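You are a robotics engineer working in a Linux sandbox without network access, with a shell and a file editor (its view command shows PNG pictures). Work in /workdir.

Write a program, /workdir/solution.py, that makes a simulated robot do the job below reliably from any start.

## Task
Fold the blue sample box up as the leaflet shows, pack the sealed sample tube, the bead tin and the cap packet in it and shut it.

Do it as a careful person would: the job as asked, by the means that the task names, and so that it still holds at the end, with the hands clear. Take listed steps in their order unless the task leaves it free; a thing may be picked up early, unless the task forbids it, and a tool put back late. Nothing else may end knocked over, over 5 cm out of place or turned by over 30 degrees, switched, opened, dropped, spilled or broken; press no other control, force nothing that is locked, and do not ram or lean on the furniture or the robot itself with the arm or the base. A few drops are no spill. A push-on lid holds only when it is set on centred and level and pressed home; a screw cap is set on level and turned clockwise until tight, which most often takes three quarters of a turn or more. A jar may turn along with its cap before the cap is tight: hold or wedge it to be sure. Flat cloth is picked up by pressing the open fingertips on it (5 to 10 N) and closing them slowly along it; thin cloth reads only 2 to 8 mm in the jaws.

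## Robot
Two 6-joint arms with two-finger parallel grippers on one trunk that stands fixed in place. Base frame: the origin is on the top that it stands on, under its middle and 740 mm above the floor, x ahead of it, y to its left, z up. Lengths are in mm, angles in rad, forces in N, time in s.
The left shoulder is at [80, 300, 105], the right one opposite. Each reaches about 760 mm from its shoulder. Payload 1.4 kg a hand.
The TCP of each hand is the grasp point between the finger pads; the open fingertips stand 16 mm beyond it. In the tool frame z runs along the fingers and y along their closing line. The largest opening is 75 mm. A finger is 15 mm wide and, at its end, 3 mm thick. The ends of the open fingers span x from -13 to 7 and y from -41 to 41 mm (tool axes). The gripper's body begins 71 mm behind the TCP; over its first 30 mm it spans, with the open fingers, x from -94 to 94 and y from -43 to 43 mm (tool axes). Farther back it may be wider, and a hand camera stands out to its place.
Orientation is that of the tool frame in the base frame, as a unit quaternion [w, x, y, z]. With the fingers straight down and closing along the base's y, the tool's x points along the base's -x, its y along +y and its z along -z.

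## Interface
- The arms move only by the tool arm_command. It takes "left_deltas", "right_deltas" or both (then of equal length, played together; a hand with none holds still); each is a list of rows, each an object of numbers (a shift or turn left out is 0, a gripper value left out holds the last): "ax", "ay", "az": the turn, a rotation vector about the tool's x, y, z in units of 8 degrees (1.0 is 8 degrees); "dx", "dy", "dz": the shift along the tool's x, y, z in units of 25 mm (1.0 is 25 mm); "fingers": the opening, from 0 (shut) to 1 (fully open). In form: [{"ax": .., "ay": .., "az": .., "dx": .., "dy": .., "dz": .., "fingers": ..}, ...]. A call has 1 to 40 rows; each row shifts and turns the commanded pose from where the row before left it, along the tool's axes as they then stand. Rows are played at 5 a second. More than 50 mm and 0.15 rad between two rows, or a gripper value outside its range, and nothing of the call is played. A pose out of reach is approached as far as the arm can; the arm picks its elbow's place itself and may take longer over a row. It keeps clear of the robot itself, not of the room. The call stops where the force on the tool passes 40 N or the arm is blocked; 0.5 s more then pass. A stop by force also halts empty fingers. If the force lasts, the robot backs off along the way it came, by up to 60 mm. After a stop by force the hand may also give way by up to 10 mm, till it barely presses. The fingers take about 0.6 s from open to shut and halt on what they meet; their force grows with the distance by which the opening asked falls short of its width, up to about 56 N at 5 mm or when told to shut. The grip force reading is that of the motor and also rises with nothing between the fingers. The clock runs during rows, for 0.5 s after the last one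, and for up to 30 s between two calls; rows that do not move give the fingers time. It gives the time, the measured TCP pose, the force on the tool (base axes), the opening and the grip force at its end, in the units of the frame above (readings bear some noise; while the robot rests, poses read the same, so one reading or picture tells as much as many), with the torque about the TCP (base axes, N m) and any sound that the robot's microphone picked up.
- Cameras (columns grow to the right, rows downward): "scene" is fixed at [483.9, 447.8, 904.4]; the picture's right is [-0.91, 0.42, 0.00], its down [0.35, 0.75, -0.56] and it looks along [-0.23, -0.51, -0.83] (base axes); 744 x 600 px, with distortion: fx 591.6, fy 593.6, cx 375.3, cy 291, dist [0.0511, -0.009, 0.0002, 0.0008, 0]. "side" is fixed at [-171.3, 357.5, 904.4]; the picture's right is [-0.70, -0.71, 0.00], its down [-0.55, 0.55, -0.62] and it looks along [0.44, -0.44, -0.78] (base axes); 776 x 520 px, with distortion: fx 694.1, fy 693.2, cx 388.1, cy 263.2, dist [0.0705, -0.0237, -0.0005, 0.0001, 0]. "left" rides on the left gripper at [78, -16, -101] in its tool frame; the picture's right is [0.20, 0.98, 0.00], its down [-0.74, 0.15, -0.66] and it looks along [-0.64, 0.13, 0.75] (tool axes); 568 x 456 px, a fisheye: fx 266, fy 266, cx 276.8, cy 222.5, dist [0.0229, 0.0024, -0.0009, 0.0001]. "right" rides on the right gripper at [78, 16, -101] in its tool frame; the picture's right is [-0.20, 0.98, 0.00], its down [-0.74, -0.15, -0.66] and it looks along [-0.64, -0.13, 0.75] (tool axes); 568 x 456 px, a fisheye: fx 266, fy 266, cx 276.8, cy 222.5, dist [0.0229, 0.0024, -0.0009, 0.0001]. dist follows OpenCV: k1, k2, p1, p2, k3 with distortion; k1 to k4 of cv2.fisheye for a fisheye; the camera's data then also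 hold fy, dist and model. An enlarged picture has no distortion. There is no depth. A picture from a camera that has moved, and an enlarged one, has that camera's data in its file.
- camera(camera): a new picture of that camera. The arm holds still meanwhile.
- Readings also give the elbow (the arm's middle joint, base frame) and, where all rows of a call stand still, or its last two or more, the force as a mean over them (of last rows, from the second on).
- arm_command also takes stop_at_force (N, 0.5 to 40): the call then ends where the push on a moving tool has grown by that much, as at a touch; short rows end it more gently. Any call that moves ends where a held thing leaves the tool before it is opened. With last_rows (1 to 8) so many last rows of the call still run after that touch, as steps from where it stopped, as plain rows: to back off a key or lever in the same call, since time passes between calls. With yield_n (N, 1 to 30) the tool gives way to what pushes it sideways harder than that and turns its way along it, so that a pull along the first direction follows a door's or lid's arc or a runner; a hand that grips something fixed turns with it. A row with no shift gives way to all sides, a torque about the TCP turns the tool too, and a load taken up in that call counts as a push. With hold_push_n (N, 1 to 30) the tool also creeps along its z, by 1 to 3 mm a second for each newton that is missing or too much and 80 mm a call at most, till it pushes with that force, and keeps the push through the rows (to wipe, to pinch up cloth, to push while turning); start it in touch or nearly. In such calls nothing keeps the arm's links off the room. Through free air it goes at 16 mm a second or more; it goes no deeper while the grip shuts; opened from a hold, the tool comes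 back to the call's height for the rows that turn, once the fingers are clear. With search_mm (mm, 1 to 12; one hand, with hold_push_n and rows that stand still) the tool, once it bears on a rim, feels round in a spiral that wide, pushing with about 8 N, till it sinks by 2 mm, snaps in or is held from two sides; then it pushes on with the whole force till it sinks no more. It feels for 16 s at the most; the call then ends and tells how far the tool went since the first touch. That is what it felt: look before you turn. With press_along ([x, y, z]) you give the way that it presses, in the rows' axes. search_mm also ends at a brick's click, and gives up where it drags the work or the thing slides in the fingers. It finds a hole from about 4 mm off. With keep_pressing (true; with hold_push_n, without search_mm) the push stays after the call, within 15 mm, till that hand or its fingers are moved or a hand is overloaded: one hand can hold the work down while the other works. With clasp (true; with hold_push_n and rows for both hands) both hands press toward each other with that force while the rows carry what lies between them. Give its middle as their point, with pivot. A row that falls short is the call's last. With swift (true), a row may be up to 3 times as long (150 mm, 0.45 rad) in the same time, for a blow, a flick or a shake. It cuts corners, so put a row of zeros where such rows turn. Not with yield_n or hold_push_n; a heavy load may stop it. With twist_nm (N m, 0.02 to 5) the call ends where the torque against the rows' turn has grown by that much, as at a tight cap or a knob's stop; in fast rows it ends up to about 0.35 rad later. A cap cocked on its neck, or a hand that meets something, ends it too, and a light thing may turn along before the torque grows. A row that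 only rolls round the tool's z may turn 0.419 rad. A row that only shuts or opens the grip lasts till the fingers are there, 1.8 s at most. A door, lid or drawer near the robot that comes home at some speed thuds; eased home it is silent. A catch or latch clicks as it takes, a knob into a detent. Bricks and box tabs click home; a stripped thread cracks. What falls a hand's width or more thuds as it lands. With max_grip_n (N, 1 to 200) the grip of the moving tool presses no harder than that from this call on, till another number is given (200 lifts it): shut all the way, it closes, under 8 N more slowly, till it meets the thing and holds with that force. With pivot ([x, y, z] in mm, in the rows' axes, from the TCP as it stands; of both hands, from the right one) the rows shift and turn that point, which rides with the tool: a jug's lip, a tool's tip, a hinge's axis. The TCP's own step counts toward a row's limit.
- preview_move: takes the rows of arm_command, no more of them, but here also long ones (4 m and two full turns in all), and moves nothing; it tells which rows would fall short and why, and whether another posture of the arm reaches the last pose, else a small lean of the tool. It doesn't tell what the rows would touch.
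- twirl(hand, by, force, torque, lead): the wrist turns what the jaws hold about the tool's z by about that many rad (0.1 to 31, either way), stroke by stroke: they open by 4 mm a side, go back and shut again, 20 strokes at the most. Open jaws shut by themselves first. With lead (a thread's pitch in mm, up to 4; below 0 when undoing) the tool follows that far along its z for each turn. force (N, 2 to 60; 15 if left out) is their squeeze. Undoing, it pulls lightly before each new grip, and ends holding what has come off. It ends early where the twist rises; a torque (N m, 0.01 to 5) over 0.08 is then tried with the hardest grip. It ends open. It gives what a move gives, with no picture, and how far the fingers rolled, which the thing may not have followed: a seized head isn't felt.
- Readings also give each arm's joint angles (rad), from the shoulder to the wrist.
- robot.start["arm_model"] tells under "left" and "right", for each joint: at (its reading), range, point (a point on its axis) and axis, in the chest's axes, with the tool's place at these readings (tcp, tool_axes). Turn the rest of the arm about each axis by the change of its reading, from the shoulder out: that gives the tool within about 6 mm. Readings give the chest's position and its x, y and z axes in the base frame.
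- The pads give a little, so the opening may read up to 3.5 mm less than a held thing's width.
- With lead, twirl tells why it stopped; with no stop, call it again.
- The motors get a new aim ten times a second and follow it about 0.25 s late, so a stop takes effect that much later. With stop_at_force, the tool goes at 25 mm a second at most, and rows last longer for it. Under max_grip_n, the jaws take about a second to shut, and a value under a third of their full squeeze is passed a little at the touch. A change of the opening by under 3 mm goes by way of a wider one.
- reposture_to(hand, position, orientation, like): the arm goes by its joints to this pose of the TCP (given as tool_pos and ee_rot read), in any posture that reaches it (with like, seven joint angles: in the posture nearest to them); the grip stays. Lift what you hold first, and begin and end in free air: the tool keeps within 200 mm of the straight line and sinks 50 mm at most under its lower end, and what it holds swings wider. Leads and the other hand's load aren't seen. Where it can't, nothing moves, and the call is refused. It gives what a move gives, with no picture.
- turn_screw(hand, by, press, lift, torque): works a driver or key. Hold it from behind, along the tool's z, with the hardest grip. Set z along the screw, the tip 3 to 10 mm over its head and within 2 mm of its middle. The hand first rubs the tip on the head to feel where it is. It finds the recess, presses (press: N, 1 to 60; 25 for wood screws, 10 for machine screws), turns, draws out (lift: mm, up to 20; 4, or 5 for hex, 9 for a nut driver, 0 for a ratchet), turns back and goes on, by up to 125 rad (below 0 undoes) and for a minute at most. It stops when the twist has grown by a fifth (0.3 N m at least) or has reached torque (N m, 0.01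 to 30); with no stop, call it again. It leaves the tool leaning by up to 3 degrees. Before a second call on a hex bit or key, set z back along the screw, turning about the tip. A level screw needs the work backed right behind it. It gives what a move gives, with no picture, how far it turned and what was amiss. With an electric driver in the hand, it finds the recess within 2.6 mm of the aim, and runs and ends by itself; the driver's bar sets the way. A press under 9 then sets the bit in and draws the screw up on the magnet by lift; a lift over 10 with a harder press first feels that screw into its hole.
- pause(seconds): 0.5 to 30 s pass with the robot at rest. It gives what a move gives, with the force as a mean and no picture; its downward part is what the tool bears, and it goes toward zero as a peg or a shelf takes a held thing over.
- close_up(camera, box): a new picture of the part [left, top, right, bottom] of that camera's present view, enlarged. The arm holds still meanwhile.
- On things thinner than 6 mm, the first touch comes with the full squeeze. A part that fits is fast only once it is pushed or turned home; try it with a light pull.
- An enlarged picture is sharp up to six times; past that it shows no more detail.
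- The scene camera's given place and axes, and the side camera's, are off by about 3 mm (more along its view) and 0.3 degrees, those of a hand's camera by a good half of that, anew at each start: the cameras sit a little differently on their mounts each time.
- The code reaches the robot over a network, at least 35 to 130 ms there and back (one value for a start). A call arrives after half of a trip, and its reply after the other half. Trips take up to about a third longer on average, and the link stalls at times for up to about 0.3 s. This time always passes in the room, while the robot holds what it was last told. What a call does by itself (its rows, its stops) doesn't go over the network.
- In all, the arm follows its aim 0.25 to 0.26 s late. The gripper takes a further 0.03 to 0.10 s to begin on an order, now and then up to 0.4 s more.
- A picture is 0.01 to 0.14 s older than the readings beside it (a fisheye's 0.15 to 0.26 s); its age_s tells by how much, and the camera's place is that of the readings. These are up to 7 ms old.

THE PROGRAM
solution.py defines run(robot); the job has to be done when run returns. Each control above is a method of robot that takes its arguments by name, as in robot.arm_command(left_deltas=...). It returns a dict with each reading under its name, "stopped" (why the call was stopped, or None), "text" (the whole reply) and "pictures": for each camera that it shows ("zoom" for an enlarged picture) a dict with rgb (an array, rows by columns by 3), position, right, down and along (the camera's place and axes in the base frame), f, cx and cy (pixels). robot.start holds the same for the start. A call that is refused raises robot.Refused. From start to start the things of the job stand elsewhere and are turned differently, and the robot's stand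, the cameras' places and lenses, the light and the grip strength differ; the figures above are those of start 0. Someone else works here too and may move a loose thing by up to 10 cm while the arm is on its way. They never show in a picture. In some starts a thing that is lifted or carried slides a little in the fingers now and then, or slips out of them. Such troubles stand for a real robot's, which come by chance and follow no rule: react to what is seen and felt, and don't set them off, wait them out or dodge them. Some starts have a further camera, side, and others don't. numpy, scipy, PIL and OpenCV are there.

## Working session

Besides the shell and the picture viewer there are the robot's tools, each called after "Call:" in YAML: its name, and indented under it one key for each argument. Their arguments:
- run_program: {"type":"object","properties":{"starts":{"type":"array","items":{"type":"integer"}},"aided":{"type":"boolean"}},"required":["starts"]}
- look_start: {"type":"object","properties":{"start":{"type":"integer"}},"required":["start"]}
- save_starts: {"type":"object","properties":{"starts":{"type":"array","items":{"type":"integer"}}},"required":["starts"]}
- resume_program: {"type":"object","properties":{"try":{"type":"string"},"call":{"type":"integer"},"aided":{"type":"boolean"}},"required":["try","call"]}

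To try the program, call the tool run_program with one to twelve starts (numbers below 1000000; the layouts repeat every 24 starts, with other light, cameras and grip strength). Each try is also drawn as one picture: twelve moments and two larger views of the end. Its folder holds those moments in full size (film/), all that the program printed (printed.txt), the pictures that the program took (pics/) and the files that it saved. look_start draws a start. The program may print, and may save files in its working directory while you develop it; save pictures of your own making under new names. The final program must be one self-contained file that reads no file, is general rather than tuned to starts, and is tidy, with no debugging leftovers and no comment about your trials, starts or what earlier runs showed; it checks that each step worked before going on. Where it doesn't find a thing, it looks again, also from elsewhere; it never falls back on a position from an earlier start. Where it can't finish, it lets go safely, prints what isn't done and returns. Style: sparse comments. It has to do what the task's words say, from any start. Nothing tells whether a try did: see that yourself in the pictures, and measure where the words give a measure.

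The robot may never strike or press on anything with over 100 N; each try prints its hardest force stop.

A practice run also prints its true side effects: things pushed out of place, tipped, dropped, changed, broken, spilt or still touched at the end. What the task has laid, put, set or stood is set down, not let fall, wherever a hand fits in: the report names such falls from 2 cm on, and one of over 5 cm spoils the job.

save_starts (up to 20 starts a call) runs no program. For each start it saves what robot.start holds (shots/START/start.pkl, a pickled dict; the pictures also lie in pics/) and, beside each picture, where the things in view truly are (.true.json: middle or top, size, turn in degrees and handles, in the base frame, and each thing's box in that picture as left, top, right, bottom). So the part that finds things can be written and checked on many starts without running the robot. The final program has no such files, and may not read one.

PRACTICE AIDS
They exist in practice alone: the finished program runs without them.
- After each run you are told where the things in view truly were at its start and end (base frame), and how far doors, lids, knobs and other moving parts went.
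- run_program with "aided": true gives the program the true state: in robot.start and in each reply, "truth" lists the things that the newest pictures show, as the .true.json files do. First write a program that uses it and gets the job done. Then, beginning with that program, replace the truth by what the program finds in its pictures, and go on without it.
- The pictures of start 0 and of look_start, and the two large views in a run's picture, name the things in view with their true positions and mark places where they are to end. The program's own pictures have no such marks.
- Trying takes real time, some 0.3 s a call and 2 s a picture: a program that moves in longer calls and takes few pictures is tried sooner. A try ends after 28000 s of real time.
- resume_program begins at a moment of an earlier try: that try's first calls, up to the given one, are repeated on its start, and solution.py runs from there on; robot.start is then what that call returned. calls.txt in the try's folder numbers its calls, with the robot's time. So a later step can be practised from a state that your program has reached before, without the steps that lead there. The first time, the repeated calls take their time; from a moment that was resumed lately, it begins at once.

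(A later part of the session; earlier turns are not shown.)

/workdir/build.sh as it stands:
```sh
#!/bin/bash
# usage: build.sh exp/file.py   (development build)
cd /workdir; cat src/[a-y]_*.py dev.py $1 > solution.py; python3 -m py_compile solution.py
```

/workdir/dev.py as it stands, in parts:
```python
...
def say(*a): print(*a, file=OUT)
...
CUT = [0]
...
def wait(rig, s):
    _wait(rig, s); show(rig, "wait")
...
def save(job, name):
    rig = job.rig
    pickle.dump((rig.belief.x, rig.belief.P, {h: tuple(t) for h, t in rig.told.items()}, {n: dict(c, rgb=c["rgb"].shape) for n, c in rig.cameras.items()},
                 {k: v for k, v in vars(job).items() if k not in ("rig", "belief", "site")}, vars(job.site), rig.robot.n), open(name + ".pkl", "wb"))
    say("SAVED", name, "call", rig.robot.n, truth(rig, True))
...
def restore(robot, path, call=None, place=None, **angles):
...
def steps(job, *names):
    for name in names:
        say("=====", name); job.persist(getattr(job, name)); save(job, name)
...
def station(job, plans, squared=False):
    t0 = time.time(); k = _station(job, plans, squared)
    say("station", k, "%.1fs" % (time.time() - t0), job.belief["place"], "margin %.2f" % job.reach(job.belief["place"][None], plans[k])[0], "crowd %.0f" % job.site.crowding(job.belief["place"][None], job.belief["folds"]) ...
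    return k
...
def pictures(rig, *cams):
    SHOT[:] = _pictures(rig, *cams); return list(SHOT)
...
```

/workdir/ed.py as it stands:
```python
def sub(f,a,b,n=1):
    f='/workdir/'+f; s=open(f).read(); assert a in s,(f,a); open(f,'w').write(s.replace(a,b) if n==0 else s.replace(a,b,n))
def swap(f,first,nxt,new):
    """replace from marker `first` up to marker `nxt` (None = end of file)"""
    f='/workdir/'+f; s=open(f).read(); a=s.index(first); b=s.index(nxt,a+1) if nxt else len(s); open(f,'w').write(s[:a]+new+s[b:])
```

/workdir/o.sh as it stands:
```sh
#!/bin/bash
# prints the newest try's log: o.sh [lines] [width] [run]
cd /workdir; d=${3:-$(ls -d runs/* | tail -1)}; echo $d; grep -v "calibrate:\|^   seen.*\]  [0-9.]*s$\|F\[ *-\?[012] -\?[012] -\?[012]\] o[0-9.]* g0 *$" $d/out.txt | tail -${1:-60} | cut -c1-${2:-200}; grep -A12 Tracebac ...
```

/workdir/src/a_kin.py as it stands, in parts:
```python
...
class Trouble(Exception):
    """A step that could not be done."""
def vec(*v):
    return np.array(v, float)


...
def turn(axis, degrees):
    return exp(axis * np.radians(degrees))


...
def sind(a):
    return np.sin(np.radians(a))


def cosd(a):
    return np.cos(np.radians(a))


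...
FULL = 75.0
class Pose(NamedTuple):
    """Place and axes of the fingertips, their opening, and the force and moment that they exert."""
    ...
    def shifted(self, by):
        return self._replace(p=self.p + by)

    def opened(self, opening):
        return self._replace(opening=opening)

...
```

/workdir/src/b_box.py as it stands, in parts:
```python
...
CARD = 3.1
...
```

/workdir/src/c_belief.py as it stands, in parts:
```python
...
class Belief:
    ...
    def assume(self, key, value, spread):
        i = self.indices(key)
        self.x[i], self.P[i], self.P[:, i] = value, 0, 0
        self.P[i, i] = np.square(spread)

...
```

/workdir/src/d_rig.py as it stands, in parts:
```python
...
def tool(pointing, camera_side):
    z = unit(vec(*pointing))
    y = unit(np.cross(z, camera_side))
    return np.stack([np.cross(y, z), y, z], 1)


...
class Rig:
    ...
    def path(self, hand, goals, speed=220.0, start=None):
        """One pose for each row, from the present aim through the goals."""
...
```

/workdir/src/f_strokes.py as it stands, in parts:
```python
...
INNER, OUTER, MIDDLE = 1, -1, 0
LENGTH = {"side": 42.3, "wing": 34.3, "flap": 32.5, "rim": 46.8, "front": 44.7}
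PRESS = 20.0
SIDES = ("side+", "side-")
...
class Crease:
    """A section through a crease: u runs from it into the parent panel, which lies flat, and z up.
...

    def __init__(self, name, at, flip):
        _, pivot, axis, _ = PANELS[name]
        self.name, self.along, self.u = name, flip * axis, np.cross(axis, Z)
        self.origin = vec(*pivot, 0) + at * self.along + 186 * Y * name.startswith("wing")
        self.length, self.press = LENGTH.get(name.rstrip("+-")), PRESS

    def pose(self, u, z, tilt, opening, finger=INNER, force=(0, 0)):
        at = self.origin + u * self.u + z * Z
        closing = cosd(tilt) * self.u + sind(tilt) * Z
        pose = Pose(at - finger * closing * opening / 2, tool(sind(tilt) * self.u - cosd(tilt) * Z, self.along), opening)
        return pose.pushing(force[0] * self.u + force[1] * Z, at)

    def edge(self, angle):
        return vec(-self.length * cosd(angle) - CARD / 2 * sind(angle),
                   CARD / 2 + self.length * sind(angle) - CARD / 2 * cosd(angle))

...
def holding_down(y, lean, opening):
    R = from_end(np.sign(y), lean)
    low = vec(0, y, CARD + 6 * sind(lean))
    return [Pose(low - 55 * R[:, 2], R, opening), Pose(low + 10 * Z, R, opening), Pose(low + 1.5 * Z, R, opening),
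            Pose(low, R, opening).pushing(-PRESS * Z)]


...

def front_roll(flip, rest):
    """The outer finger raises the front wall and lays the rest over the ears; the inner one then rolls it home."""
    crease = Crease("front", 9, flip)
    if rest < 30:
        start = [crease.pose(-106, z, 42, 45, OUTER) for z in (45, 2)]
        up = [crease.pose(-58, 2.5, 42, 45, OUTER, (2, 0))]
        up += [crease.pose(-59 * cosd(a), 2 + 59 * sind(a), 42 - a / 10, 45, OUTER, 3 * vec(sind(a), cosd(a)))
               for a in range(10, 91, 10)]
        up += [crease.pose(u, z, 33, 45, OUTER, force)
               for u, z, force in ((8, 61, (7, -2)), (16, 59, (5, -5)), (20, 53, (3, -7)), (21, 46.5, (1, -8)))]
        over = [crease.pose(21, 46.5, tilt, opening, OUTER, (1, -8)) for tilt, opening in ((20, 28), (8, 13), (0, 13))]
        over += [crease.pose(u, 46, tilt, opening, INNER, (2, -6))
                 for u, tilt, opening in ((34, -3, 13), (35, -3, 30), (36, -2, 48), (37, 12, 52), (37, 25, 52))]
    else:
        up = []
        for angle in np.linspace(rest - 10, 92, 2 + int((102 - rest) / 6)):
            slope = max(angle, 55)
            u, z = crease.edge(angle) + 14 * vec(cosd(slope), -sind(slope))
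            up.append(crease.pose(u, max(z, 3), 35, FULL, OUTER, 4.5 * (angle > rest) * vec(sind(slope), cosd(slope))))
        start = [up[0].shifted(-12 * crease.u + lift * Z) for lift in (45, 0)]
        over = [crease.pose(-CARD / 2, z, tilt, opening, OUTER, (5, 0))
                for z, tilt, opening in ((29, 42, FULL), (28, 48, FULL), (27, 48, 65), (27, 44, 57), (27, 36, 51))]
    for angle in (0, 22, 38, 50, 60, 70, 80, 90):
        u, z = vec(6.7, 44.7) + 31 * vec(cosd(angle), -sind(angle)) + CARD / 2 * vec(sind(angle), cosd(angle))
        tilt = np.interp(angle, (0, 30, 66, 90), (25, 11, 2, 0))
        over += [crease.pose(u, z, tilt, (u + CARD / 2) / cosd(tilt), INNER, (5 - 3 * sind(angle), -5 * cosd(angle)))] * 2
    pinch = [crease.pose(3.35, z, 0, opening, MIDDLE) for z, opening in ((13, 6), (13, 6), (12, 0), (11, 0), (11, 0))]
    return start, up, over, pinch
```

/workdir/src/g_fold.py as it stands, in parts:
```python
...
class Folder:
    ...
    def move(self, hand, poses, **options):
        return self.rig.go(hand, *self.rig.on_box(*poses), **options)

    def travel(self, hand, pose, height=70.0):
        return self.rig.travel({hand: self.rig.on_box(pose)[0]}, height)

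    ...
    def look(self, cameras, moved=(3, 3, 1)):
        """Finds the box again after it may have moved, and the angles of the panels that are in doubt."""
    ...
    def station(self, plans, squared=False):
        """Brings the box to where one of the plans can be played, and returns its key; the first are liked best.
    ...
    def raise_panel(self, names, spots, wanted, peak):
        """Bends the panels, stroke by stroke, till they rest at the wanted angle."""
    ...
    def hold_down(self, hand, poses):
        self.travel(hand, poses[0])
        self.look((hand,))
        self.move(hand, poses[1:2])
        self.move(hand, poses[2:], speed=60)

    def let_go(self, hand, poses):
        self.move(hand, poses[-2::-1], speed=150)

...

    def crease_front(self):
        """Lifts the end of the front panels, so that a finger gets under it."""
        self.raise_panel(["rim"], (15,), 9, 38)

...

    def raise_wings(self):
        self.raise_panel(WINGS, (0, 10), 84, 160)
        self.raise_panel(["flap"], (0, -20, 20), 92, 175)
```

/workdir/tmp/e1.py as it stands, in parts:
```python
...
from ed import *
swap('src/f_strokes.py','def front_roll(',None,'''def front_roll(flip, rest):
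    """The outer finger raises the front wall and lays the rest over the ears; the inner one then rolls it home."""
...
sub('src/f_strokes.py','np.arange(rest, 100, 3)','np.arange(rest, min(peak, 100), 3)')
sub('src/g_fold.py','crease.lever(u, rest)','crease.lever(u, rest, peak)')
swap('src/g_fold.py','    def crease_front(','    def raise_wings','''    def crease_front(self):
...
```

```bash
cd /workdir; ./o.sh 70 210
```

```text
runs/044_start13
===== crease_front
209.9 #112 park:948 |l [ 19.3 -498.4 150.3] d[-0.1 -0.4 0.3] r[ 0. 0.2 -0.4] F[-1 -1 0] o73.1 g0 side-=84 side+=82  
station ('rim', 15, -1) 0.0s [ 321.4 -167.8  180.2] margin 0.32 crowd 6
   seen ['right'] [265 168] [ 322.6 -167.1  179.9]  !hind+ 90(80) !fore- 89(81) !hind- 88(78) 0.1s
218.2 #116 stroke:1167 |r [ 13.7 -126.5 -2.3] d[-1.3 1. -3.7] r[-0.2 -0.5 0.2] F[-2 4 26] o74.5 g0  
222.0 #117 stroke:1172 |r [ 16. -117.4 8.3] d[ 1. 2.2 -6.6] r[ 0.2 -0.8 0.2] F[-1 1 28] o66.2 g9 box 318 -165 -180 z2 t0 inner=15 rim=26  
225.7 #118 wait  
228.2 #119 stroke:1181 |r [ 15.1 -126.2 55.5] d[0.1 1.3 0.5] r[-0.1 0.1 -0. ] F[ 0 2 -1] o74.9 g0 inner=-1 rim=9  
   seen ['right', 'scene'] [537 247] [ 321.3 -166.3  179.9]  !rim 19(9) !hind+ 90(80) !fore- 89(81) !hind- 87(78) 0.2s
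   scan rim -6..44 -> 8 score 80 true 9.1
   seen ['right', 'scene'] [516 343] [ 321.2 -166.3  179.9]  !hind+ 90(80) !fore- 89(81) !hind- 87(78) 0.3s
231.3 #123 stroke:1167 |r [ 13.6 -128.2 -3.6] d[-1.4 -1. -5. ] r[-0.6 -0.5 0.1] F[-2 0 23] o74.9 g0  
234.7 #124 stroke:1172 |r [ 15.2 -118.3 3.2] d[ 0.2 1.7 -9.3] r[ 0.8 -0.6 -0.3] F[-1 -2 27] o64.4 g5 box 318 -164 -180 z2 t0 inner=12 rim=27  
238.3 #125 wait  
240.9 #126 stroke:1181 |r [ 14.3 -126.5 54.2] d[-0.7 0.8 -0.8] r[-0.2 0. 0. ] F[1 1 0] o74.9 g0 inner=-1 rim=10  
   seen ['right', 'scene'] [539 273] [ 321.2 -165.5  179.9]  !rim 23(10) !hind+ 90(80) !fore- 89(81) !hind- 87(78) 0.2s
   scan rim 2..46 -> 10 score 82 true 10.4
   seen ['right', 'scene'] [530 372] [ 321.2 -165.6  179.9]  !hind+ 90(80) !fore- 89(81) !hind- 87(78) 0.1s
SAVED crease_front call 128 box 318 -164 -180 z2 t0 rim=10 fore+=83 fore-=81 side+=82 side-=84 hind+=80 hind-=78 
   seen ['right'] [188 146] [ 322.9 -166.3  179.8]  !hind+ 90(80) !fore- 89(81) !hind- 87(78) 0.1s
249.7 #132 carry:1121 |r [-81.3 8.1 22.6] d[0.2 0.1 0.6] r[0.2 0.1 0.1] F[ 0 -1 0] o2.2 g59 box 319 -164 -180 z2 t0 side-=90  
250.5 #133 carry:1121 |r [-81.3 8.1 22.6] d[0.2 0.1 0.6] r[0.2 0.1 0.1] F[-1 0 -1] o2.2 g59  
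255.3 #134 carry:1125 |r [-44.6 -59.3 65.6] d[-1.2 1.2 -1.9] r[ 0.1 -0. 0.2] F[ 0 1 -1] o47.5 g0 box 287 -108 -178 z4 t1 side-=84  
   seen ['right', 'scene'] [520 272] [ 288.3 -107.3  181.9]  !hind+ 90(80) !fore- 89(81) !hind- 87(78) 0.2s
station -1 37.4s [ 288.3 -107.3  181.9] margin 0.11 crowd 21
   seen ['right'] [271 110] [ 288.9 -109.2  182.5]  !hind+ 90(80) !fore- 89(81) !hind- 87(78) 0.1s
263.9 #143 hold_down:1190 |r [ 1.1 26.4 3.3] d[ 1.1 1.4 -4.3] r[ 0.5 -0.5 -0.2] F[ 0 3 22] o30.2 g0 box 287 -108 -178 z1 t0 front=7  
264.7 #144 hold_down:1190 |r [ 4.6 27.5 -0.4] d[ 4.6 2.5 -7.5] r[ 0.4 -1.4 -0.1] F[ 1 3 26] o30.2 g0  
   seen ['left'] [260 118] [ 289.2 -107.2  181.6]  !front 0(7) !hind+ 90(80) !fore- 89(81) !hind- 87(78) 0.2s
269.6 #148 roll_front:1237 |l [ 10.7 -157.2 22.9] d[1.7 1.1 5.8] r[ 1.1 -0.6 -0.3] F[-2 -7 12] o45.0 g0  
270.8 #149 roll_front:1238 |l [ 9.9 -151.8 23.4] d[0. 0. 0.] r[0. 0. 0.] F[-1 -2 4] o45.4 g0 box 287 -108 -178 z2 t0  ['stopped in row 3 (left hand): the force on the tool passed its limit at 42 N (the readings
  File "solution.py", line 1238, in roll_front
    self.move(hand, up, speed=70)
    ~~~~~~~~~^^^^^^^^^^^^^^^^^^^^
  File "solution.py", line 940, in move
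    return self.rig.go(hand, *self.rig.on_box(*poses), **options)
18:43:46
```

```bash
cd /workdir; cat > tmp/e2.py <<'EOF'
import sys; sys.path.insert(0,'/workdir')
from ed import *
swap('src/f_strokes.py','def front_roll(',None,'''def front_lift(crease, first):
    """The outer fingertip goes round the front wall's crease, a little beyond the rim, and pushes the panels upright."""
    return [crease.pose(-59 * cosd(a), 2 + 59 * sind(a), 42 - a / 10, 45, OUTER, 3 * (a > first) * vec(sind(a), cosd(a)))
            for a in np.linspace(first, 90, 2 + int((90 - first) / 10))]


def front_dig(crease):
    """A finger slides in under the end of the front panels and stands them up."""
    lift = front_lift(crease, 0)
    return ([crease.pose(-103, z, 42, 45, OUTER) for z in (45, 3)], lift + [crease.pose(8, 60, 33, 45, OUTER, (5, 0))],
            [crease.pose(u, z, 36, 45, OUTER) for u, z in ((-25, 56), (-55, 45), (-70, 50), (-85, 100))])


def front_roll(crease, rest, hooked):
    """The outer finger pushes the front wall up and lays the rest over the ears; the inner one then rolls it home."""
    if hooked:
        up = []
        for angle in np.linspace(rest - 10, 92, 2 + int((102 - rest) / 6)):
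            slope = max(angle, 55)
            u, z = crease.edge(angle) + 14 * vec(cosd(slope), -sind(slope))
            up.append(crease.pose(u, max(z, 3), 35, FULL, OUTER, 4.5 * (angle > rest) * vec(sind(slope), cosd(slope))))
        over = [crease.pose(-CARD / 2, z, tilt, opening, OUTER, (5, 0))
                for z, tilt, opening in ((29, 42, FULL), (28, 48, FULL), (27, 48, 65), (27, 44, 57), (27, 36, 51))]
    else:
        up = front_lift(crease, rest - 14)
        up += [crease.pose(u, z, 33, 45, OUTER, force)
               for u, z, force in ((8, 61, (7, -2)), (16, 59, (5, -5)), (20, 53, (3, -7)), (21, 46.5, (1, -8)))]
        over = [crease.pose(21, 46.5, tilt, opening, OUTER, (1, -8)) for tilt, opening in ((20, 28), (8, 13), (0, 13))]
        over += [crease.pose(u, 46, tilt, opening, INNER, (2, -6))
                 for u, tilt, opening in ((34, -3, 13), (35, -3, 30), (36, -2, 48), (37, 12, 52), (37, 25, 52))]
    start = [up[0].shifted(-25 * crease.u + lift * Z) for lift in (50, 0)]
    for angle in (0, 22, 38, 50, 60, 70, 80, 90):
        u, z = vec(6.7, 44.7) + 31 * vec(cosd(angle), -sind(angle)) + CARD / 2 * vec(sind(angle), cosd(angle))
        tilt = np.interp(angle, (0, 30, 66, 90), (25, 11, 2, 0))
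        over += [crease.pose(u, z, tilt, (u + CARD / 2) / cosd(tilt), INNER, (5 - 3 * sind(angle), -5 * cosd(angle)))] * 2
    pinch = [crease.pose(3.35, z, 0, opening, MIDDLE) for z, opening in ((13, 6), (13, 6), (12, 0), (11, 0), (11, 0))]
    return start, up, over, pinch
''')
sub('src/f_strokes.py','def __init__(self, name, at, flip):','def __init__(self, name, at, flip, lean=0):')
sub('src/f_strokes.py','''        self.length, self.press = LENGTH.get(name.rstrip("+-")), PRESS
''','''        self.length, self.press, self.lean = LENGTH.get(name.rstrip("+-")), PRESS, lean
''')
sub('src/f_strokes.py','''        pose = Pose(at - finger * closing * opening / 2, tool(sind(tilt) * self.u - cosd(tilt) * Z, self.along), opening)
''','''        R = tool(sind(tilt) * self.u - cosd(tilt) * Z, self.along)
        pose = Pose(at - finger * closing * opening / 2 - 5 * abs(sind(self.lean)) * R[:, 2], R @ turn(Y, self.lean), opening)
''')
swap('src/g_fold.py','    def crease_front(','    def raise_wings','''    def raise_front(self):
        hand, hold = self.far, holding_down(25, 35, 30)
        for _ in range(3):
            if self.belief["front"] > 35:
                return
            if self.belief["front"] + self.belief["rim"] / 2 < 4:
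                self.raise_panel(["rim"], (15,), 7, 42)
            plans = {}
            for crease in (Crease("front", at, flip) for at in (9, 35, -20) for flip in (1, -1)):
                start, up, _ = front_dig(crease)
                plans[crease] = {self.near: [hold[0], hold[2]], hand: [*start, up[-1]]}
            start, up, back = front_dig(self.station(plans, squared=True))
            self.hold_down(self.near, hold)
            self.travel(hand, start[0], 90)
            self.look((hand,))
            self.doubt["front"] = self.belief["front"] - 4, 70
            self.move(hand, start, speed=100)
            self.move(hand, up, speed=90)
            self.rig.wait(3)
            self.move(hand, back, speed=150)
            self.look((hand, self.near, "scene"))
            self.let_go(self.near, hold)
        raise Trouble("the front wall does not stay up")

    def roll_front(self):
        hand, hold, plans = self.far, holding_down(25, 42, 30), {}
        rest, hooked = self.belief["front"], self.belief["rim"] + self.belief["inner"] > 70
        for crease in (Crease("front", 9, flip, lean) for lean in (0, 15, -15) for flip in (1, -1)):
            start, up, over, pinch = front_roll(crease, rest, hooked)
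            plans[crease] = {self.near: [hold[0], hold[2]], hand: [*start, up[-1], over[3], pinch[0], pinch[0].shifted(45 * Z)]}
        start, up, over, pinch = front_roll(self.station(plans, squared=True), rest, hooked)
        self.hold_down(self.near, hold)
        self.travel(hand, start[0], 110)
        self.look((hand,))
        self.move(hand, start, speed=100)
        self.move(hand, up, speed=70)
        self.move(hand, over + pinch, speed=60)
        self.move(hand, [pinch[-1].opened(30)] * 2 + [pinch[-1].opened(60)] * 2 + [pinch[-1].opened(60).shifted(50 * Z)], speed=90)
        self.let_go(self.near, hold)
        for name in ("front", "rim", "inner", "fore+", "fore-", *SIDES):
            self.belief.assume(name, 90, 0.7)

''')
sub('dev.py','say("station", k,','say("station", k if not isinstance(k, Crease) else (k.name, k.origin, k.along, k.lean),')
EOF
python3 tmp/e2.py; cat > exp/r2.py <<'EOF'
TRIES = 3
def run(robot):
    job = restore(robot, "044_start13/crease_front", hindP=80, foreM=81, hindM=78, foreP=83)
    steps(job, "raise_front")
    CUT[0] = 3
    job.roll_front(); save(job, "roll_front")
    job.rig.pictures("scene", "left", "right")
EOF
./build.sh exp/r2.py; grep -n "" runs/044_start13/calls.txt | sed -n '108,131p' | cut -c1-100
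```

```text
108:108 201.8 s arm_command
109:109 201.9 s camera
110:110 204.2 s arm_command
111:111 205.3 s pause
112:112 209.9 s arm_command
113:113 215.6 s arm_command
114:114 215.7 s camera
115:115 216.8 s arm_command
116:116 218.2 s arm_command
117:117 222.0 s arm_command
118:118 225.7 s pause
119:119 228.2 s arm_command
120:120 228.3 s camera
121:121 228.4 s close_up
122:122 229.9 s arm_command
123:123 231.3 s arm_command
124:124 234.7 s arm_command
125:125 238.3 s pause
126:126 240.9 s arm_command
127:127 241.1 s camera
128:128 241.2 s close_up
129:129 246.1 s arm_command
130:130 246.2 s camera
131:131 248.1 s arm_command
```

Call:
resume_program:
  try: "044_start13"
  call: 128
  aided: true

```text
start 13: the program ran to its end; ended at 325 s after 54 calls; force stops 0; side effects: none; picture: runs/045_start13/film.png
truly, at the start (base frame, mm): blue sample box middle [197.0, -170.0, 2.0], turned 104.0 degrees; sealed sample tube middle [194.0, 58.0, 21.0], turned -166.0 degrees; blue sample box inside top [195.0, -171.0, 3.0], turned 104.0 degrees; bead tin middle [213.0, 160.0, 18.0], turned -166.0 degrees; cap packet middle [131.0, 140.0, 18.0], turned -162.0 degrees; blue sample box left front ear middle [312.0, -248.0, 2.0], turned to -0.0 degrees (shut 90.0, open 0.0); blue sample box inner wall middle [333.0, -137.0, 2.0], turned to 0.0 degrees (shut 90.0, open 0.0); blue sample box left side middle [222.0, -270.0, 2.0], turned to 0.0 degrees (shut 90.0, open 0.0); blue sample box wall top middle [309.0, -142.0, 2.0], turned to -0.0 degrees (shut 90.0, open 0.0); blue sample box front wall middle [285.0, -148.0, 2.0], turned to -0.0 degrees (shut 90.0, open 0.0); blue sample box left back ear middle [134.0, -292.0, 2.0], turned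 to 0.0 degrees (shut 90.0, open 0.0); blue sample box right front ear middle [262.0, -48.0, 2.0], turned to -0.0 degrees (shut 90.0, open 0.0); sample board middle [182.0, 106.0, 7.0], turned -166.0 degrees; blue sample box back wall middle [109.0, -192.0, 2.0], turned to -0.0 degrees (shut 90.0, open 0.0); blue sample box right side middle [172.0, -70.0, 2.0], turned to 0.0 degrees (shut 90.0, open 0.0); green wiping cloth middle [242.0, -618.0, 19.0], its own corners [[267.0, -687.0, 1.0], [330.0, -607.0, 19.0], [292.0, -580.0, 19.0], [179.0, -700.0, 1.0]], 28% lying open
truly, at the end (base frame, mm): blue sample box middle [296.0, -154.0, 2.0], turned 166.0 degrees; sealed sample tube middle [194.0, 58.0, 21.0], turned -166.0 degrees; blue sample box inside top [295.0, -156.0, 3.0], turned 166.0 degrees; bead tin middle [213.0, 160.0, 18.0], turned -166.0 degrees; cap packet middle [131.0, 140.0, 18.0], turned -162.0 degrees; blue sample box inner wall middle [314.0, -82.0, 51.0], turned to 61.2 degrees (shut 90.0, open 0.0); blue sample box wall top middle [319.0, -63.0, 39.0], turned to 43.3 degrees (shut 90.0, open 0.0); blue sample box back wall middle [273.0, -242.0, 2.0], turned to 0.0 degrees (shut 90.0, open 0.0); blue sample box front wall middle [316.0, -75.0, 19.0], turned to 52.9 degrees (shut 90.0, open 0.0); blue sample box right front ear middle [258.0, -74.0, 26.0], turned to 83.1 degrees (shut 90.0, open 0.0); blue sample box left back ear middle [337.0, -238.0, 26.0], turned to 78.3 degrees (shut 90.0, open 0.0); blue sample box right back ear middle [221.0, -207.0, 25.0], turned to 80.3 degrees (shut 90.0, open 0.0); blue sample box left front ear middle [368.0, -101.0, 26.0], turned to 82.4 degrees (shut 90.0, open 0.0); blue sample box right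 side middle [215.0, -134.0, 23.0], turned to 84.5 degrees (shut 90.0, open 0.0); blue sample box left side middle [377.0, -175.0, 23.0], turned to 83.5 degrees (shut 90.0, open 0.0); blue sample box lid middle [252.0, -325.0, 2.0], turned to 0.0 degrees (shut 90.0, open 0.0)
truly, parts that move: blue sample box left front ear turns from 90 (shut) to 0 (open) degrees: -0 at the start, -0 to 118.2 on the way, 82.4 at the end; blue sample box inner wall turns from 90 (shut) to 0 (open) degrees: 0 at the start, -1.4 to 110.4 on the way, 61.2 at the end; blue sample box left side turns from 90 (shut) to 0 (open) degrees: 0 at the start, 0 to 90.1 on the way, 83.5 at the end; blue sample box wall top turns from 90 (shut) to 0 (open) degrees: -0 at the start, -0 to 78.5 on the way, 43.3 at the end; blue sample box front wall turns from 90 (shut) to 0 (open) degrees: -0 at the start, -0 to 93.5 on the way, 52.9 at the end; blue sample box left back ear turns from 90 (shut) to 0 (open) degrees: 0 at the start, 0 to 78.4 on the way, 78.3 at the end; blue sample box right front ear turns from 90 (shut) to 0 (open) degrees: -0 at the start, -0 to 115.5 on the way, 83.1 at the end; blue sample box back wall turns from 90 (shut) to 0 (open) degrees: -0 at the start, -0.4 to 0.2 on the way, 0 at the end
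```

```bash
cd /workdir; ./o.sh 70 210
```

```text
runs/045_start13
===== raise_front
station ('front', array([  9., -69.,   0.]), array([1., 0., 0.]), 0) 0.1s [ 321.2 -165.6  179.9] margin 0.51 crowd 8
250.2 #133 hold_down:1200 |r [ 5. 30.1 -0.6] d[ 5. 5.1 -7.1] r[ 1.4 -1.5 -0. ] F[ 1 1 23] o29.5 g0 box 318 -164 -180 z1 t0  
259.9 #137 raise_front:1250 |l [ 12.2 -39. 77.2] d[3.2 3.2 5. ] r[ 1.2 -0.4 -0.6] F[ 2 -5 -1] o45.4 g2 inner=5 rim=21 front=92 fore+=98 side-=81 fore-=99  
263.5 #138 wait  
265.5 #139 raise_front:1252 |l [ 8.2 -134.3 112.3] d[-0.8 1.5 -0.9] r[-0.2 -0.3 0.2] F[ 0 0 -1] o45.0 g0 inner=2 rim=13 front=50 fore-=81 fore+=83  
   seen ['left', 'right', 'scene'] [594 244] [ 320.7 -166.   180.1]  !front 33(50) !rim 10(13) !side- 84(81) 0.8s
   scan front -4..70 -> 48 score 8 true 49.9
   seen ['left', 'right', 'scene'] [521 252] [ 320.5 -166.   180.1]  !rim 10(13) !side- 84(81) 0.8s
269.9 #143 let_go:1203 |r [ 0.3 57.3 49.6] d[ 0.3 0.8 -1.9] r[ 0. -0.2 0. ] F[-1 1 0] o29.5 g0 box 318 -164 -180 z2 t0  
SAVED raise_front call 143 box 318 -164 -180 z2 t0 hind+=80 hind-=78 rim=13 side+=81 side-=81 front=50 fore+=83 fore-=81 
   seen ['right'] [182 146] [ 324.1 -166.3  180.2]  !rim 10(13) 0.1s
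279.8 #148 carry:1131 |r [-80.7 -12. 22.4] d[0.8 0. 0.4] r[-0.1 -0.3 0. ] F[0 0 1] o2.2 g59 box 320 -165 -179 z2 t0 side-=90 fore-=87  
280.6 #149 carry:1131 |r [-80.7 -12.1 22.4] d[ 0.8 -0.1 0.4] r[-0.2 -0.2 0. ] F[-1 0 0] o2.2 g59  
285.2 #150 carry:1135 |r [-56.4 -3.1 65.6] d[-0.6 -0.5 -1.9] r[-0. -0.1 0.4] F[ 0 1 -1] o47.9 g0 box 296 -155 166 z2 t0 side-=84 fore-=82  
   seen ['right', 'scene'] [378 293] [ 298.1 -155.5  165.8]  !rim 10(13) 0.1s
station ('front', array([  9., -69.,   0.]), array([1., 0., 0.]), -15) 40.4s [ 298.1 -155.5  165.8] margin 0.22 crowd 0
293.1 #159 hold_down:1200 |r [ 1.9 29.2 3.2] d[ 1.9 4.2 -4.4] r[ 1.1 -0.7 -0.2] F[ 1 3 19] o29.9 g0 box 295 -155 166 z1 t0  
294.0 #160 hold_down:1200 |r [ 5. 31.2 -0.1] d[ 5. 6.2 -7.2] r[ 1.3 -1.5 -0.2] F[ 1 2 24] o29.9 g0  
   seen ['left'] [151  96] [ 299.9 -157.   165.9]  !rim 10(13) 0.1s
299.1 #163 roll_front:1267 |l [ 10.2 -125.3 51.1] d[1.2 0.9 1. ] r[-0. -0.1 0. ] F[0 0 0] o45.4 g0 box 296 -155 166 z1 t0  
302.1 #164 roll_front:1268 |l [ 10.1 -30.5 61.8] d[ 1.1 -0.7 1.9] r[ 0.3 0. -0.6] F[ 2 -8 22] o45.0 g0 inner=9 rim=66 front=94 fore+=114 fore-=117 side-=81  
303.4 #165 roll_front:1269 |l [ 10. -38.8 52.9] d[ 1. -0.3 2.3] r[ 0.5 -0.1 -0.2] F[ 1 -4 19] o20.2 g0 rim=68 side+=82  
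304.6 #166 roll_front:1269 |l [ 9.9 -41.4 50.6] d[0.9 0. 2.8] r[ 0.5 0.2 -0.4] F[ 1 -3 18] o13.3 g0 inner=22 rim=63 side-=83  
305.8 #167 roll_front:1269 |l [ 10.1 -57.7 51.2] d[ 1.1 -0.7 3.1] r[-0.3 0.7 -0.3] F[ 0 -4 17] o47.2 g0 inner=25 side+=84  
307.0 #168 roll_front:1269 |l [ 10.5 -59.8 43.9] d[ 1.5 -2.1 2. ] r[-0.4 -0. 0.1] F[ 0 -5 14] o51.8 g0 side-=84  
308.7 #169 roll_front:1269 |l [ 10.3 -49.1 39.5] d[1.3 2.4 1.3] r[ 0.5 -0.1 -0.3] F[-2 -4 8] o43.2 g0 rim=67 inner=23 front=92 fore-=115  
310.4 #170 roll_front:1269 |l [ 10.5 -49.2 37.6] d[1.5 2.9 6.8] r[ 1.1 0.2 -0.4] F[ 1 -7 15] o39.6 g6 rim=52 inner=49 fore+=111 fore-=111 side-=86 side+=86  
311.6 #171 roll_front:1269 |l [ 10.5 -50.5 36.9] d[ 1.5 3.5 11.4] r[ 1.9 0.4 -0.5] F[ 1 -8 23] o35.6 g12 rim=41 inner=68 fore+=108 fore-=108  
313.5 #172 roll_front:1269 |l [ 10.8 -56.1 19.6] d[1.8 1.9 0.4] r[ 0.2 0.2 -0.4] F[ 1 -1 2] o28.4 g4 inner=70 rim=78 front=87 fore+=89 fore-=89 side-=88 side+=88  
315.3 #173 roll_front:1269 |l [ 10.4 -58.9 17. ] d[ 1.4 1.6 -0. ] r[0.5 0.1 0.1] F[-3 2 6] o20.2 g3 inner=91 rim=71  
317.0 #174 roll_front:1269 |l [ 10.1 -63.3 16.8] d[1.1 2.3 1.8] r[ 0.5 -0. -0.2] F[ 2 -3 2] o10.1 g7 inner=109 front=90 rim=69  
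318.2 #175 roll_front:1269 |l [ 9.4 -65.4 16.3] d[0.4 0.3 2. ] r[ 0.3 0.4 -0.3] F[ 0 -1 2] o8.6 g28  
319.4 #176 roll_front:1269 |l [ 9.7 -65.1 15.9] d[0.7 0.6 3.6] r[ 0.4 0.3 -0.3] F[-1 0 7] o8.6 g28  
321.8 #177 roll_front:1270 |l [ 10. -65.4 62.1] d[ 1. 0.3 -0.2] r[ 0.4 -0.3 -0.4] F[ 1 -2 -1] o59.8 g0 inner=61 rim=43 front=53 fore+=83 fore-=82 side-=84 side+=84  
323.0 #178 let_go:1203 |r [-0.2 24.1 8.9] d[-0.2 -0.9 0.3] r[-0.1 -0.1 -0.1] F[ 1 0 -1] o29.9 g0 box 296 -154 166 z2 t0  
SAVED roll_front call 179 box 296 -154 166 z2 t0 inner=61 rim=43 front=53 fore+=83 hind-=78 hind+=80 fore-=82 side+=84 side-=84 
18:51:38
```

```bash
cd /workdir; cat > tmp/e3.py <<'EOF'
import sys; sys.path.insert(0,'/workdir')
from ed import *
swap('src/f_strokes.py','    for angle in (0, 22, 38, 50, 60, 70, 80, 90):',None,'''    # far out to sweep the ears back, then close in and sliding down, which keeps the rim pressed onto them
    for angle, radius, tilt, down in ((0, 31, 25, 5), (22, 31, 15, 8), (38, 31, 9, 8), (50, 31, 5, 5), (60, 31, 3, 3),
                                      (55, 22, 8, 3), (50, 11, 15, 6), (55, 12, 12, 11), (65, 13, 8, 11), (75, 15, 4, 10),
                                      (85, 17, 0, 8), (90, 20, 0, 7), (90, 26, 0, 6), (90, 32, 0, 5)):
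        u, z = vec(6.7, 44.7) + radius * vec(cosd(angle), -sind(angle)) + CARD / 2 * vec(sind(angle), cosd(angle))
        opening = (u + CARD / 2) / cosd(tilt) - 12 / radius
        over += [crease.pose(u, z, tilt, opening, INNER, (4 * cosd(angle), -down))] * 2
    pinch = [crease.pose(3.35, z, 0, 0, MIDDLE) for z in (12, 11, 11)]
    return start, up, over, pinch
''')
sub('src/f_strokes.py','(20, 53, (3, -7)), (21, 46.5, (1, -8)))]','(20, 54, (3, -7)), (21, 50, (1, -8)))]')
sub('src/f_strokes.py','crease.pose(21, 46.5, tilt,','crease.pose(21, 50, tilt,')
sub('src/f_strokes.py','crease.pose(u, 46, tilt,','crease.pose(u, 49, tilt,')
EOF
python3 tmp/e3.py; cat > exp/r3.py <<'EOF'
def run(robot):
    job = restore(robot, "045_start13/raise_front")
    rig, hand = job.rig, "left"
    job.roll_front_test = None
    steps_ = job.station
    def st(plans, squared=False):
        k = steps_(plans, squared); return k
    job.station = st
    _look = job.look
    def look(cams, *a):
        r = _look(cams, *a)
        if cams == ("left",):
            save(job, "before_roll"); CUT[0] = 2
        return r
    job.look = look
    try: job.roll_front()
    finally: del job.look, job.station
    save(job, "roll_front")
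EOF
sed -i 's/if k not in ("rig", "belief", "site")}/if k not in ("rig", "belief", "site") and not callable(v)}/' dev.py
./build.sh exp/r3.py
```

```text
(no output)
```

Call:
resume_program:
  try: "045_start13"
  call: 143
  aided: true

```text
start 13: the program ran to its end; ended at 332 s after 44 calls; force stops 0; side effects: none; picture: runs/046_start13/film.png
truly, at the start (base frame, mm): blue sample box middle [197.0, -170.0, 2.0], turned 104.0 degrees; sealed sample tube middle [194.0, 58.0, 21.0], turned -166.0 degrees; blue sample box inside top [195.0, -171.0, 3.0], turned 104.0 degrees; bead tin middle [213.0, 160.0, 18.0], turned -166.0 degrees; cap packet middle [131.0, 140.0, 18.0], turned -162.0 degrees; blue sample box left front ear middle [312.0, -248.0, 2.0], turned to -0.0 degrees (shut 90.0, open 0.0); blue sample box inner wall middle [333.0, -137.0, 2.0], turned to 0.0 degrees (shut 90.0, open 0.0); blue sample box left side middle [222.0, -270.0, 2.0], turned to 0.0 degrees (shut 90.0, open 0.0); blue sample box wall top middle [309.0, -142.0, 2.0], turned to -0.0 degrees (shut 90.0, open 0.0); blue sample box front wall middle [285.0, -148.0, 2.0], turned to -0.0 degrees (shut 90.0, open 0.0); blue sample box left back ear middle [134.0, -292.0, 2.0], turned to 0.0 degrees (shut 90.0, open 0.0); blue sample box right front ear middle [262.0, -48.0, 2.0], turned to -0.0 degrees (shut 90.0, open 0.0); sample board middle [182.0, 106.0, 7.0], turned -166.0 degrees; blue sample box back wall middle [109.0, -192.0, 2.0], turned to -0.0 degrees (shut 90.0, open 0.0); blue sample box right side middle [172.0, -70.0, 2.0], turned to 0.0 degrees (shut 90.0, open 0.0); green wiping cloth middle [242.0, -618.0, 19.0], its own corners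 [[267.0, -687.0, 1.0], [330.0, -607.0, 19.0], [292.0, -580.0, 19.0], [179.0, -700.0, 1.0]], 28% lying open
truly, at the end (base frame, mm): blue sample box middle [294.0, -153.0, 2.0], turned 166.0 degrees; sealed sample tube middle [194.0, 58.0, 21.0], turned -166.0 degrees; blue sample box inside top [294.0, -154.0, 3.0], turned 166.0 degrees; bead tin middle [213.0, 160.0, 18.0], turned -166.0 degrees; cap packet middle [131.0, 140.0, 18.0], turned -162.0 degrees; blue sample box inner wall middle [319.0, -56.0, 39.0], turned to 5.1 degrees (shut 90.0, open 0.0); blue sample box back wall middle [272.0, -241.0, 2.0], turned to 0.1 degrees (shut 90.0, open 0.0); blue sample box right front ear middle [254.0, -71.0, 28.0], turned to 82.8 degrees (shut 90.0, open 0.0); blue sample box left back ear middle [337.0, -236.0, 27.0], turned to 78.3 degrees (shut 90.0, open 0.0); blue sample box front wall middle [316.0, -65.0, 8.0], turned to 16.1 degrees (shut 90.0, open 0.0); blue sample box right back ear middle [217.0, -205.0, 27.0], turned to 80.3 degrees (shut 90.0, open 0.0); blue sample box wall top middle [321.0, -47.0, 17.0], turned to 93.3 degrees (shut 90.0, open 0.0); blue sample box left front ear middle [369.0, -99.0, 28.0], turned to 81.0 degrees (shut 90.0, open 0.0); blue sample box right side middle [211.0, -132.0, 23.0], turned to 79.6 degrees (shut 90.0, open 0.0); blue sample box lid middle [251.0, -324.0, 2.0], turned to -0.1 degrees (shut 90.0, open 0.0); blue sample box left side middle [377.0, -174.0, 23.0], turned to 78.8 degrees (shut 90.0, open 0.0)
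truly, parts that move: blue sample box left front ear turns from 90 (shut) to 0 (open) degrees: -0 at the start, -0 to 114.8 on the way, 81 at the end; blue sample box inner wall turns from 90 (shut) to 0 (open) degrees: 0 at the start, -0.8 to 16.5 on the way, 5.1 at the end; blue sample box left side turns from 90 (shut) to 0 (open) degrees: 0 at the start, 0 to 90.3 on the way, 78.8 at the end; blue sample box wall top turns from 90 (shut) to 0 (open) degrees: -0 at the start, -0 to 157.3 on the way, 93.3 at the end; blue sample box front wall turns from 90 (shut) to 0 (open) degrees: -0 at the start, -0 to 92.8 on the way, 16.1 at the end; blue sample box left back ear turns from 90 (shut) to 0 (open) degrees: 0 at the start, 0 to 78.3 on the way, 78.3 at the end; blue sample box right front ear turns from 90 (shut) to 0 (open) degrees: -0 at the start, -0 to 115.1 on the way, 82.8 at the end; blue sample box back wall turns from 90 (shut) to 0 (open) degrees: -0 at the start, -0.2 to 0.2 on the way, 0.1 at the end
```

```bash
cd /workdir; ./o.sh 32 210
```

```text
runs/046_start13
284.9 #149 carry:1138 |r [-55.6 -2. 66.3] d[-0.1 0.8 -1.2] r[ 0.1 -0.2 0.1] F[-1 0 -1] o47.9 g0 box 294 -153 166 z2 t0 side-=84 fore-=82  
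   seen ['right', 'scene'] [381 289] [ 297.  -154.6  165.9]  !rim 10(13) 0.2s
station ('front', array([  9., -69.,   0.]), array([1., 0., 0.]), -15) 35.8s [ 297.  -154.6  165.9] margin 0.22 crowd 0
291.2 #155 hold_down:1203 |r [ 5.6 33.2 -1. ] d[ 5.6 8.2 -8.1] r[ 1.8 -1.6 -0.4] F[ 2 3 25] o30.2 g0 box 294 -153 166 z1 t0  
   seen ['left'] [152  95] [ 298.4 -155.4  166.1]  !rim 10(13) 0.1s
SAVED before_roll call 157 box 294 -153 166 z1 t0 hind+=80 hind-=78 rim=13 side+=81 side-=84 front=48 fore+=83 fore-=82 
299.2 #159 roll_front:1271 |l [ 9.2 -29.4 63.2] d[ 0.2 0.5 -0.1] r[ 0.2 0.5 -0.8] F[ 1 -5 16] o44.6 g0 inner=10 rim=65 front=93 fore+=110 fore-=110 side+=82 side-=82  
300.2 #160 roll_front:1272 |l [ 9.4 -34. 56. ] d[0.4 1.3 0. ] r[ 0.7 0.2 -0.2] F[ 1 -4 15] o28.1 g0 rim=68  
301.2 #161 roll_front:1272 |l [ 9.1 -40.1 52.3] d[0.1 1.7 0.2] r[ 0.6 0.3 -0.3] F[-1 -1 17] o13.0 g0 rim=70 side+=84 side-=84  
302.2 #162 roll_front:1272 |l [ 8.9 -39.2 49.2] d[-0.1 2.3 -2.1] r[ 0.3 0.2 -0.4] F[ 1 -3 12] o13.0 g1 inner=12 rim=78 side+=87 side-=87  
303.8 #163 roll_front:1272 |l [ 6.6 -40.7 48.3] d[-2.4 8.2 -2.8] r[1.6 0.7 0.1] F[-2 1 8] o29.9 g0 rim=93 front=81 fore+=94 fore-=93 side+=90 side-=90  
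304.8 #164 roll_front:1272 |l [ 9.2 -61.8 44.8] d[ 0.2 -4.6 -4.2] r[-1.5 0.7 -0. ] F[-2 0 5] o49.7 g1 inner=9 rim=101 front=35 fore+=83 fore-=81 side+=85 side-=84  
306.3 #165 roll_front:1272 |l [ 9.4 -67.7 37.2] d[ 0.4 -10. -7.7] r[-2.9 0.4 0. ] F[-1 -3 3] o52.6 g1 front=17 rim=114  
307.3 #166 roll_front:1272 |l [ 9.5 -69.5 27.1] d[ 0.5 -13.4 -12.1] r[-4.3 0.5 0.3] F[-2 -3 3] o52.6 g1 front=-0 fore+=87 rim=137 fore-=87  
308.3 #167 roll_front:1272 |l [ 11.6 -63.1 29.2] d[ 2.6 -11.8 -9.1] r[-3.5 0.4 0.2] F[-1 -4 2] o42.8 g1 inner=7 front=9 fore+=101 rim=147 fore-=100  
309.3 #168 roll_front:1272 |l [ 11.8 -61.7 21.3] d[ 2.8 -9.8 -9.5] r[-3. 0.1 -0.3] F[ 0 -5 3] o39.2 g2 front=3 rim=154  
310.3 #169 roll_front:1272 |l [ 12.1 -61.9 18. ] d[ 3.1 -8.1 -7.4] r[-2.3 -0.1 -0.7] F[ 0 -5 4] o34.6 g2 front=2 rim=156  
311.3 #170 roll_front:1272 |l [ 12.2 -61.5 18. ] d[ 3.2 -5.7 -4. ] r[-1.5 -0.1 -0.3] F[ 1 -3 1] o29.5 g1 fore+=104 fore-=104  
312.8 #171 roll_front:1272 |l [ 12.2 -61.7 18.2] d[ 3.2 -3.8 -1. ] r[-0.7 -0.1 -0.2] F[ 0 -3 1] o24.8 g1 front=4 fore+=107 fore-=107  
314.3 #172 roll_front:1272 |l [ 11.9 -58.5 23.7] d[ 2.9 0.9 -3.6] r[-0.1 -0.2 -0.1] F[-1 0 1] o22.0 g0 fore+=109 front=9 rim=154 fore-=108 side+=82 side-=81  
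315.3 #173 roll_front:1272 |l [ 11.9 -59.6 26.3] d[ 2.9 1.2 -5.6] r[-0.1 -0.4 -0.1] F[-2 1 1] o18.7 g0 front=10 rim=151  
316.3 #174 roll_front:1272 |l [ 11.8 -61.4 29.2] d[ 2.8 0.7 -7.3] r[-0.5 -0.4 -0.3] F[-1 1 1] o15.8 g0 fore+=103 rim=147 fore-=103 side+=80 side-=79  
317.3 #175 roll_front:1272 |l [ 13. -62.7 24. ] d[ 4. -0.6 -11.4] r[-0.7 -0.8 -0.3] F[ 1 -1 3] o15.8 g0 fore+=101 front=6 rim=152 fore-=101  
318.3 #176 roll_front:1272 |l [ 12.9 -63.9 22.1] d[ 3.9 -1.2 -11.8] r[-0.6 -0.8 -0.2] F[ 0 -1 2] o14.0 g0 fore+=102 rim=154 fore-=102  
322.8 #179 roll_front:1272 |l [ 12.6 -68.4 18.9] d[ 3.6 -3. -7.1] r[-1. -0.9 -0. ] F[-1 0 2] o9.0 g0 front=4 rim=156  
323.8 #180 roll_front:1272 |l [ 11.8 -69.1 15.2] d[ 2.8 -3.7 -4.8] r[-0.7 -0.6 0.2] F[-2 1 6] o9.0 g0 inner=12 front=-0 fore+=105 fore-=104  
324.8 #181 roll_front:1272 |l [ 12.3 -68.1 12.7] d[ 3.3 -2.7 -1.3] r[-0.5 -0.5 0. ] F[-1 -1 7] o9.0 g0 inner=16 fore+=108 fore-=108  
325.8 #182 roll_front:1272 |l [ 10.6 -64.6 14.6] d[1.6 1.1 2.3] r[ 0.5 -0.4 0. ] F[ 2 -1 2] o0.0 g46 front=8 fore+=115 fore-=114  
326.6 #183 roll_front:1272 |l [ 10.6 -64.6 14.7] d[1.6 1.1 2.4] r[ 0.5 -0.4 0. ] F[1 0 3] o0.0 g45  
329.2 #184 roll_front:1273 |l [ 11. -66.2 61.4] d[ 2. -0.6 -0.9] r[ 0.2 -0.1 -0.3] F[ 1 -1 0] o59.8 g0 inner=5 fore+=83 front=16 rim=94 fore-=81  
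330.4 #185 let_go:1206 |r [ 3.4 29.1 4.8] d[ 2.7 4.2 -3.1] r[ 0.6 -0.6 -0.1] F[ 0 -1 2] o30.2 g0 box 294 -153 166 z2 t0  
SAVED roll_front call 187 box 294 -153 166 z2 t0 inner=5 fore+=83 hind-=78 front=16 hind+=80 rim=93 fore-=81 side+=80 side-=79 
18:59:00
```

```bash
cd /workdir; cat > exp/r3.py <<'EOF'
def run(robot):
    job = restore(robot, "046_start13/roll_front", front=16, rim=93, inner=5, foreP=83, foreM=81, sideP=80, sideM=79)
    _look = job.look
    def look(cams, *a):
        r = _look(cams, *a)
        if cams == ("left",):
            save(job, "before_roll"); CUT[0] = 3
        return r
    job.look = look
    job.roll_front()
    save(job, "roll_front")
    job.rig.pictures("left", "right")
EOF
./build.sh exp/r3.py
```

```text
(no output)
```

Call:
resume_program:
  try: "046_start13"
  call: 187
  aided: true

```text
start 13: the program crashed; ended at 355 s after 16 calls; force stops 0; side effects: sample box is still touched; sample box front is still touched; sample box inner is still touched; picture: runs/047_start13/film.png
truly, at the start (base frame, mm): blue sample box middle [197.0, -170.0, 2.0], turned 104.0 degrees; sealed sample tube middle [194.0, 58.0, 21.0], turned -166.0 degrees; blue sample box inside top [195.0, -171.0, 3.0], turned 104.0 degrees; bead tin middle [213.0, 160.0, 18.0], turned -166.0 degrees; cap packet middle [131.0, 140.0, 18.0], turned -162.0 degrees; blue sample box left front ear middle [312.0, -248.0, 2.0], turned to -0.0 degrees (shut 90.0, open 0.0); blue sample box inner wall middle [333.0, -137.0, 2.0], turned to 0.0 degrees (shut 90.0, open 0.0); blue sample box left side middle [222.0, -270.0, 2.0], turned to 0.0 degrees (shut 90.0, open 0.0); blue sample box wall top middle [309.0, -142.0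, 2.0], turned to -0.0 degrees (shut 90.0, open 0.0); blue sample box front wall middle [285.0, -148.0, 2.0], turned to -0.0 degrees (shut 90.0, open 0.0); blue sample box left back ear middle [134.0, -292.0, 2.0], turned to 0.0 degrees (shut 90.0, open 0.0); blue sample box right front ear middle [262.0, -48.0, 2.0], turned to -0.0 degrees (shut 90.0, open 0.0); sample board middle [182.0, 106.0, 7.0], turned -166.0 degrees; blue sample box back wall middle [109.0, -192.0, 2.0], turned to -0.0 degrees (shut 90.0, open 0.0); blue sample box right side middle [172.0, -70.0, 2.0], turned to 0.0 degrees (shut 90.0, open 0.0); green wiping cloth middle [242.0, -618.0, 19.0], its own corners [[267.0, -687.0, 1.0], [330.0, -607.0, 19.0], [292.0, -580.0, 19.0], [179.0, -700.0, 1.0]], 28% lying open
truly, at the end (base frame, mm): blue sample box middle [295.0, -152.0, 2.0], turned 166.0 degrees; sealed sample tube middle [194.0, 58.0, 21.0], turned -166.0 degrees; blue sample box inside top [294.0, -153.0, 3.0], turned 166.0 degrees; bead tin middle [213.0, 160.0, 18.0], turned -166.0 degrees; cap packet middle [131.0, 140.0, 18.0], turned -162.0 degrees; blue sample box inner wall middle [307.0, -103.0, 26.0], turned to 47.1 degrees (shut 90.0, open 0.0); blue sample box wall top middle [311.0, -88.0, 44.0], turned to 98.2 degrees (shut 90.0, open 0.0); blue sample box front wall middle [312.0, -84.0, 23.0], turned to 89.5 degrees (shut 90.0, open 0.0); blue sample box right front ear middle [258.0, -75.0, 22.0], turned to 90.0 degrees (shut 90.0, open 0.0); blue sample box back wall middle [273.0, -240.0, 2.0], turned to 0.1 degrees (shut 90.0, open 0.0); blue sample box right back ear middle [223.0, -206.0, 22.0], turned to 80.3 degrees (shut 90.0, open 0.0); blue sample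 box left back ear middle [333.0, -234.0, 23.0], turned to 78.2 degrees (shut 90.0, open 0.0); blue sample box left front ear middle [363.0, -101.0, 23.0], turned to 89.6 degrees (shut 90.0, open 0.0); blue sample box right side middle [216.0, -132.0, 23.0], turned to 91.1 degrees (shut 90.0, open 0.0); blue sample box left side middle [374.0, -171.0, 23.0], turned to 90.3 degrees (shut 90.0, open 0.0); blue sample box lid middle [252.0, -323.0, 2.0], turned to -0.1 degrees (shut 90.0, open 0.0)
truly, parts that move: blue sample box left front ear turns from 90 (shut) to 0 (open) degrees: -0 at the start, -0 to 114.8 on the way, 89.6 at the end; blue sample box inner wall turns from 90 (shut) to 0 (open) degrees: 0 at the start, 0 to 48.6 on the way, 47.1 at the end; blue sample box left side turns from 90 (shut) to 0 (open) degrees: 0 at the start, 0 to 90.3 on the way, 90.3 at the end; blue sample box wall top turns from 90 (shut) to 0 (open) degrees: -0 at the start, -0 to 157.3 on the way, 98.2 at the end; blue sample box front wall turns from 90 (shut) to 0 (open) degrees: -0 at the start, -0 to 92.8 on the way, 89.5 at the end; blue sample box left back ear turns from 90 (shut) to 0 (open) degrees: 0 at the start, 0 to 78.3 on the way, 78.2 at the end; blue sample box right front ear turns from 90 (shut) to 0 (open) degrees: -0 at the start, -0 to 115.1 on the way, 90 at the end; blue sample box back wall turns from 90 (shut) to 0 (open) degrees: -0 at the start, -0.1 to 0.3 on the way, 0.1 at the end
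Traceback (most recent call last):
  File "solution.py", line 1401, in run
    job.roll_front()
    ~~~~~~~~~~~~~~^^
  File "solution.py", line 1272, in roll_front
    self.move(hand, over + pinch, speed=60)
    ~~~~~~~~~^^^^^^^^^^^^^^^^^^^^^^^^^^^^^^
  File "solution.py", line 953, in move
    return self.rig.go(hand, *self.rig.on_box(*poses), **options)
           ~~~~~~~~~~~^^^^^^^^^^^^^^^^^^^^^^^^^^^^^^^^^^^^^^^^^^^
  File "solution.py", line 683, in go
    return self.play({hand: self.path(hand, goals, speed)}, **options)
           ~~~~~~~~~^^^^^^^^^^^^^^^^^^^^^^^^^^^^^^^^^^^^^^^^^^^^^^^^^^
  File "solution.py", line 1321, in play
    try: _play(rig, {h: p[first:first + k] or p[-1:] for h, p in paths.items()}, **o)
         ~~~~~^^^^^^^^^^^^^^^^^^^^^^^^^^^^^^^^^^^^^^^^^^^^^^^^^^^^^^^^^^^^^^^^^^^^^^^
  File "solution.py", line 674, in play
    raise Trouble(self.reply["stopped"] or "a pose was out of reach")
<run_path>.Trouble: stopped in row 3 (left hand): the held thing left the tool; the commanded pose is now the measured one
```

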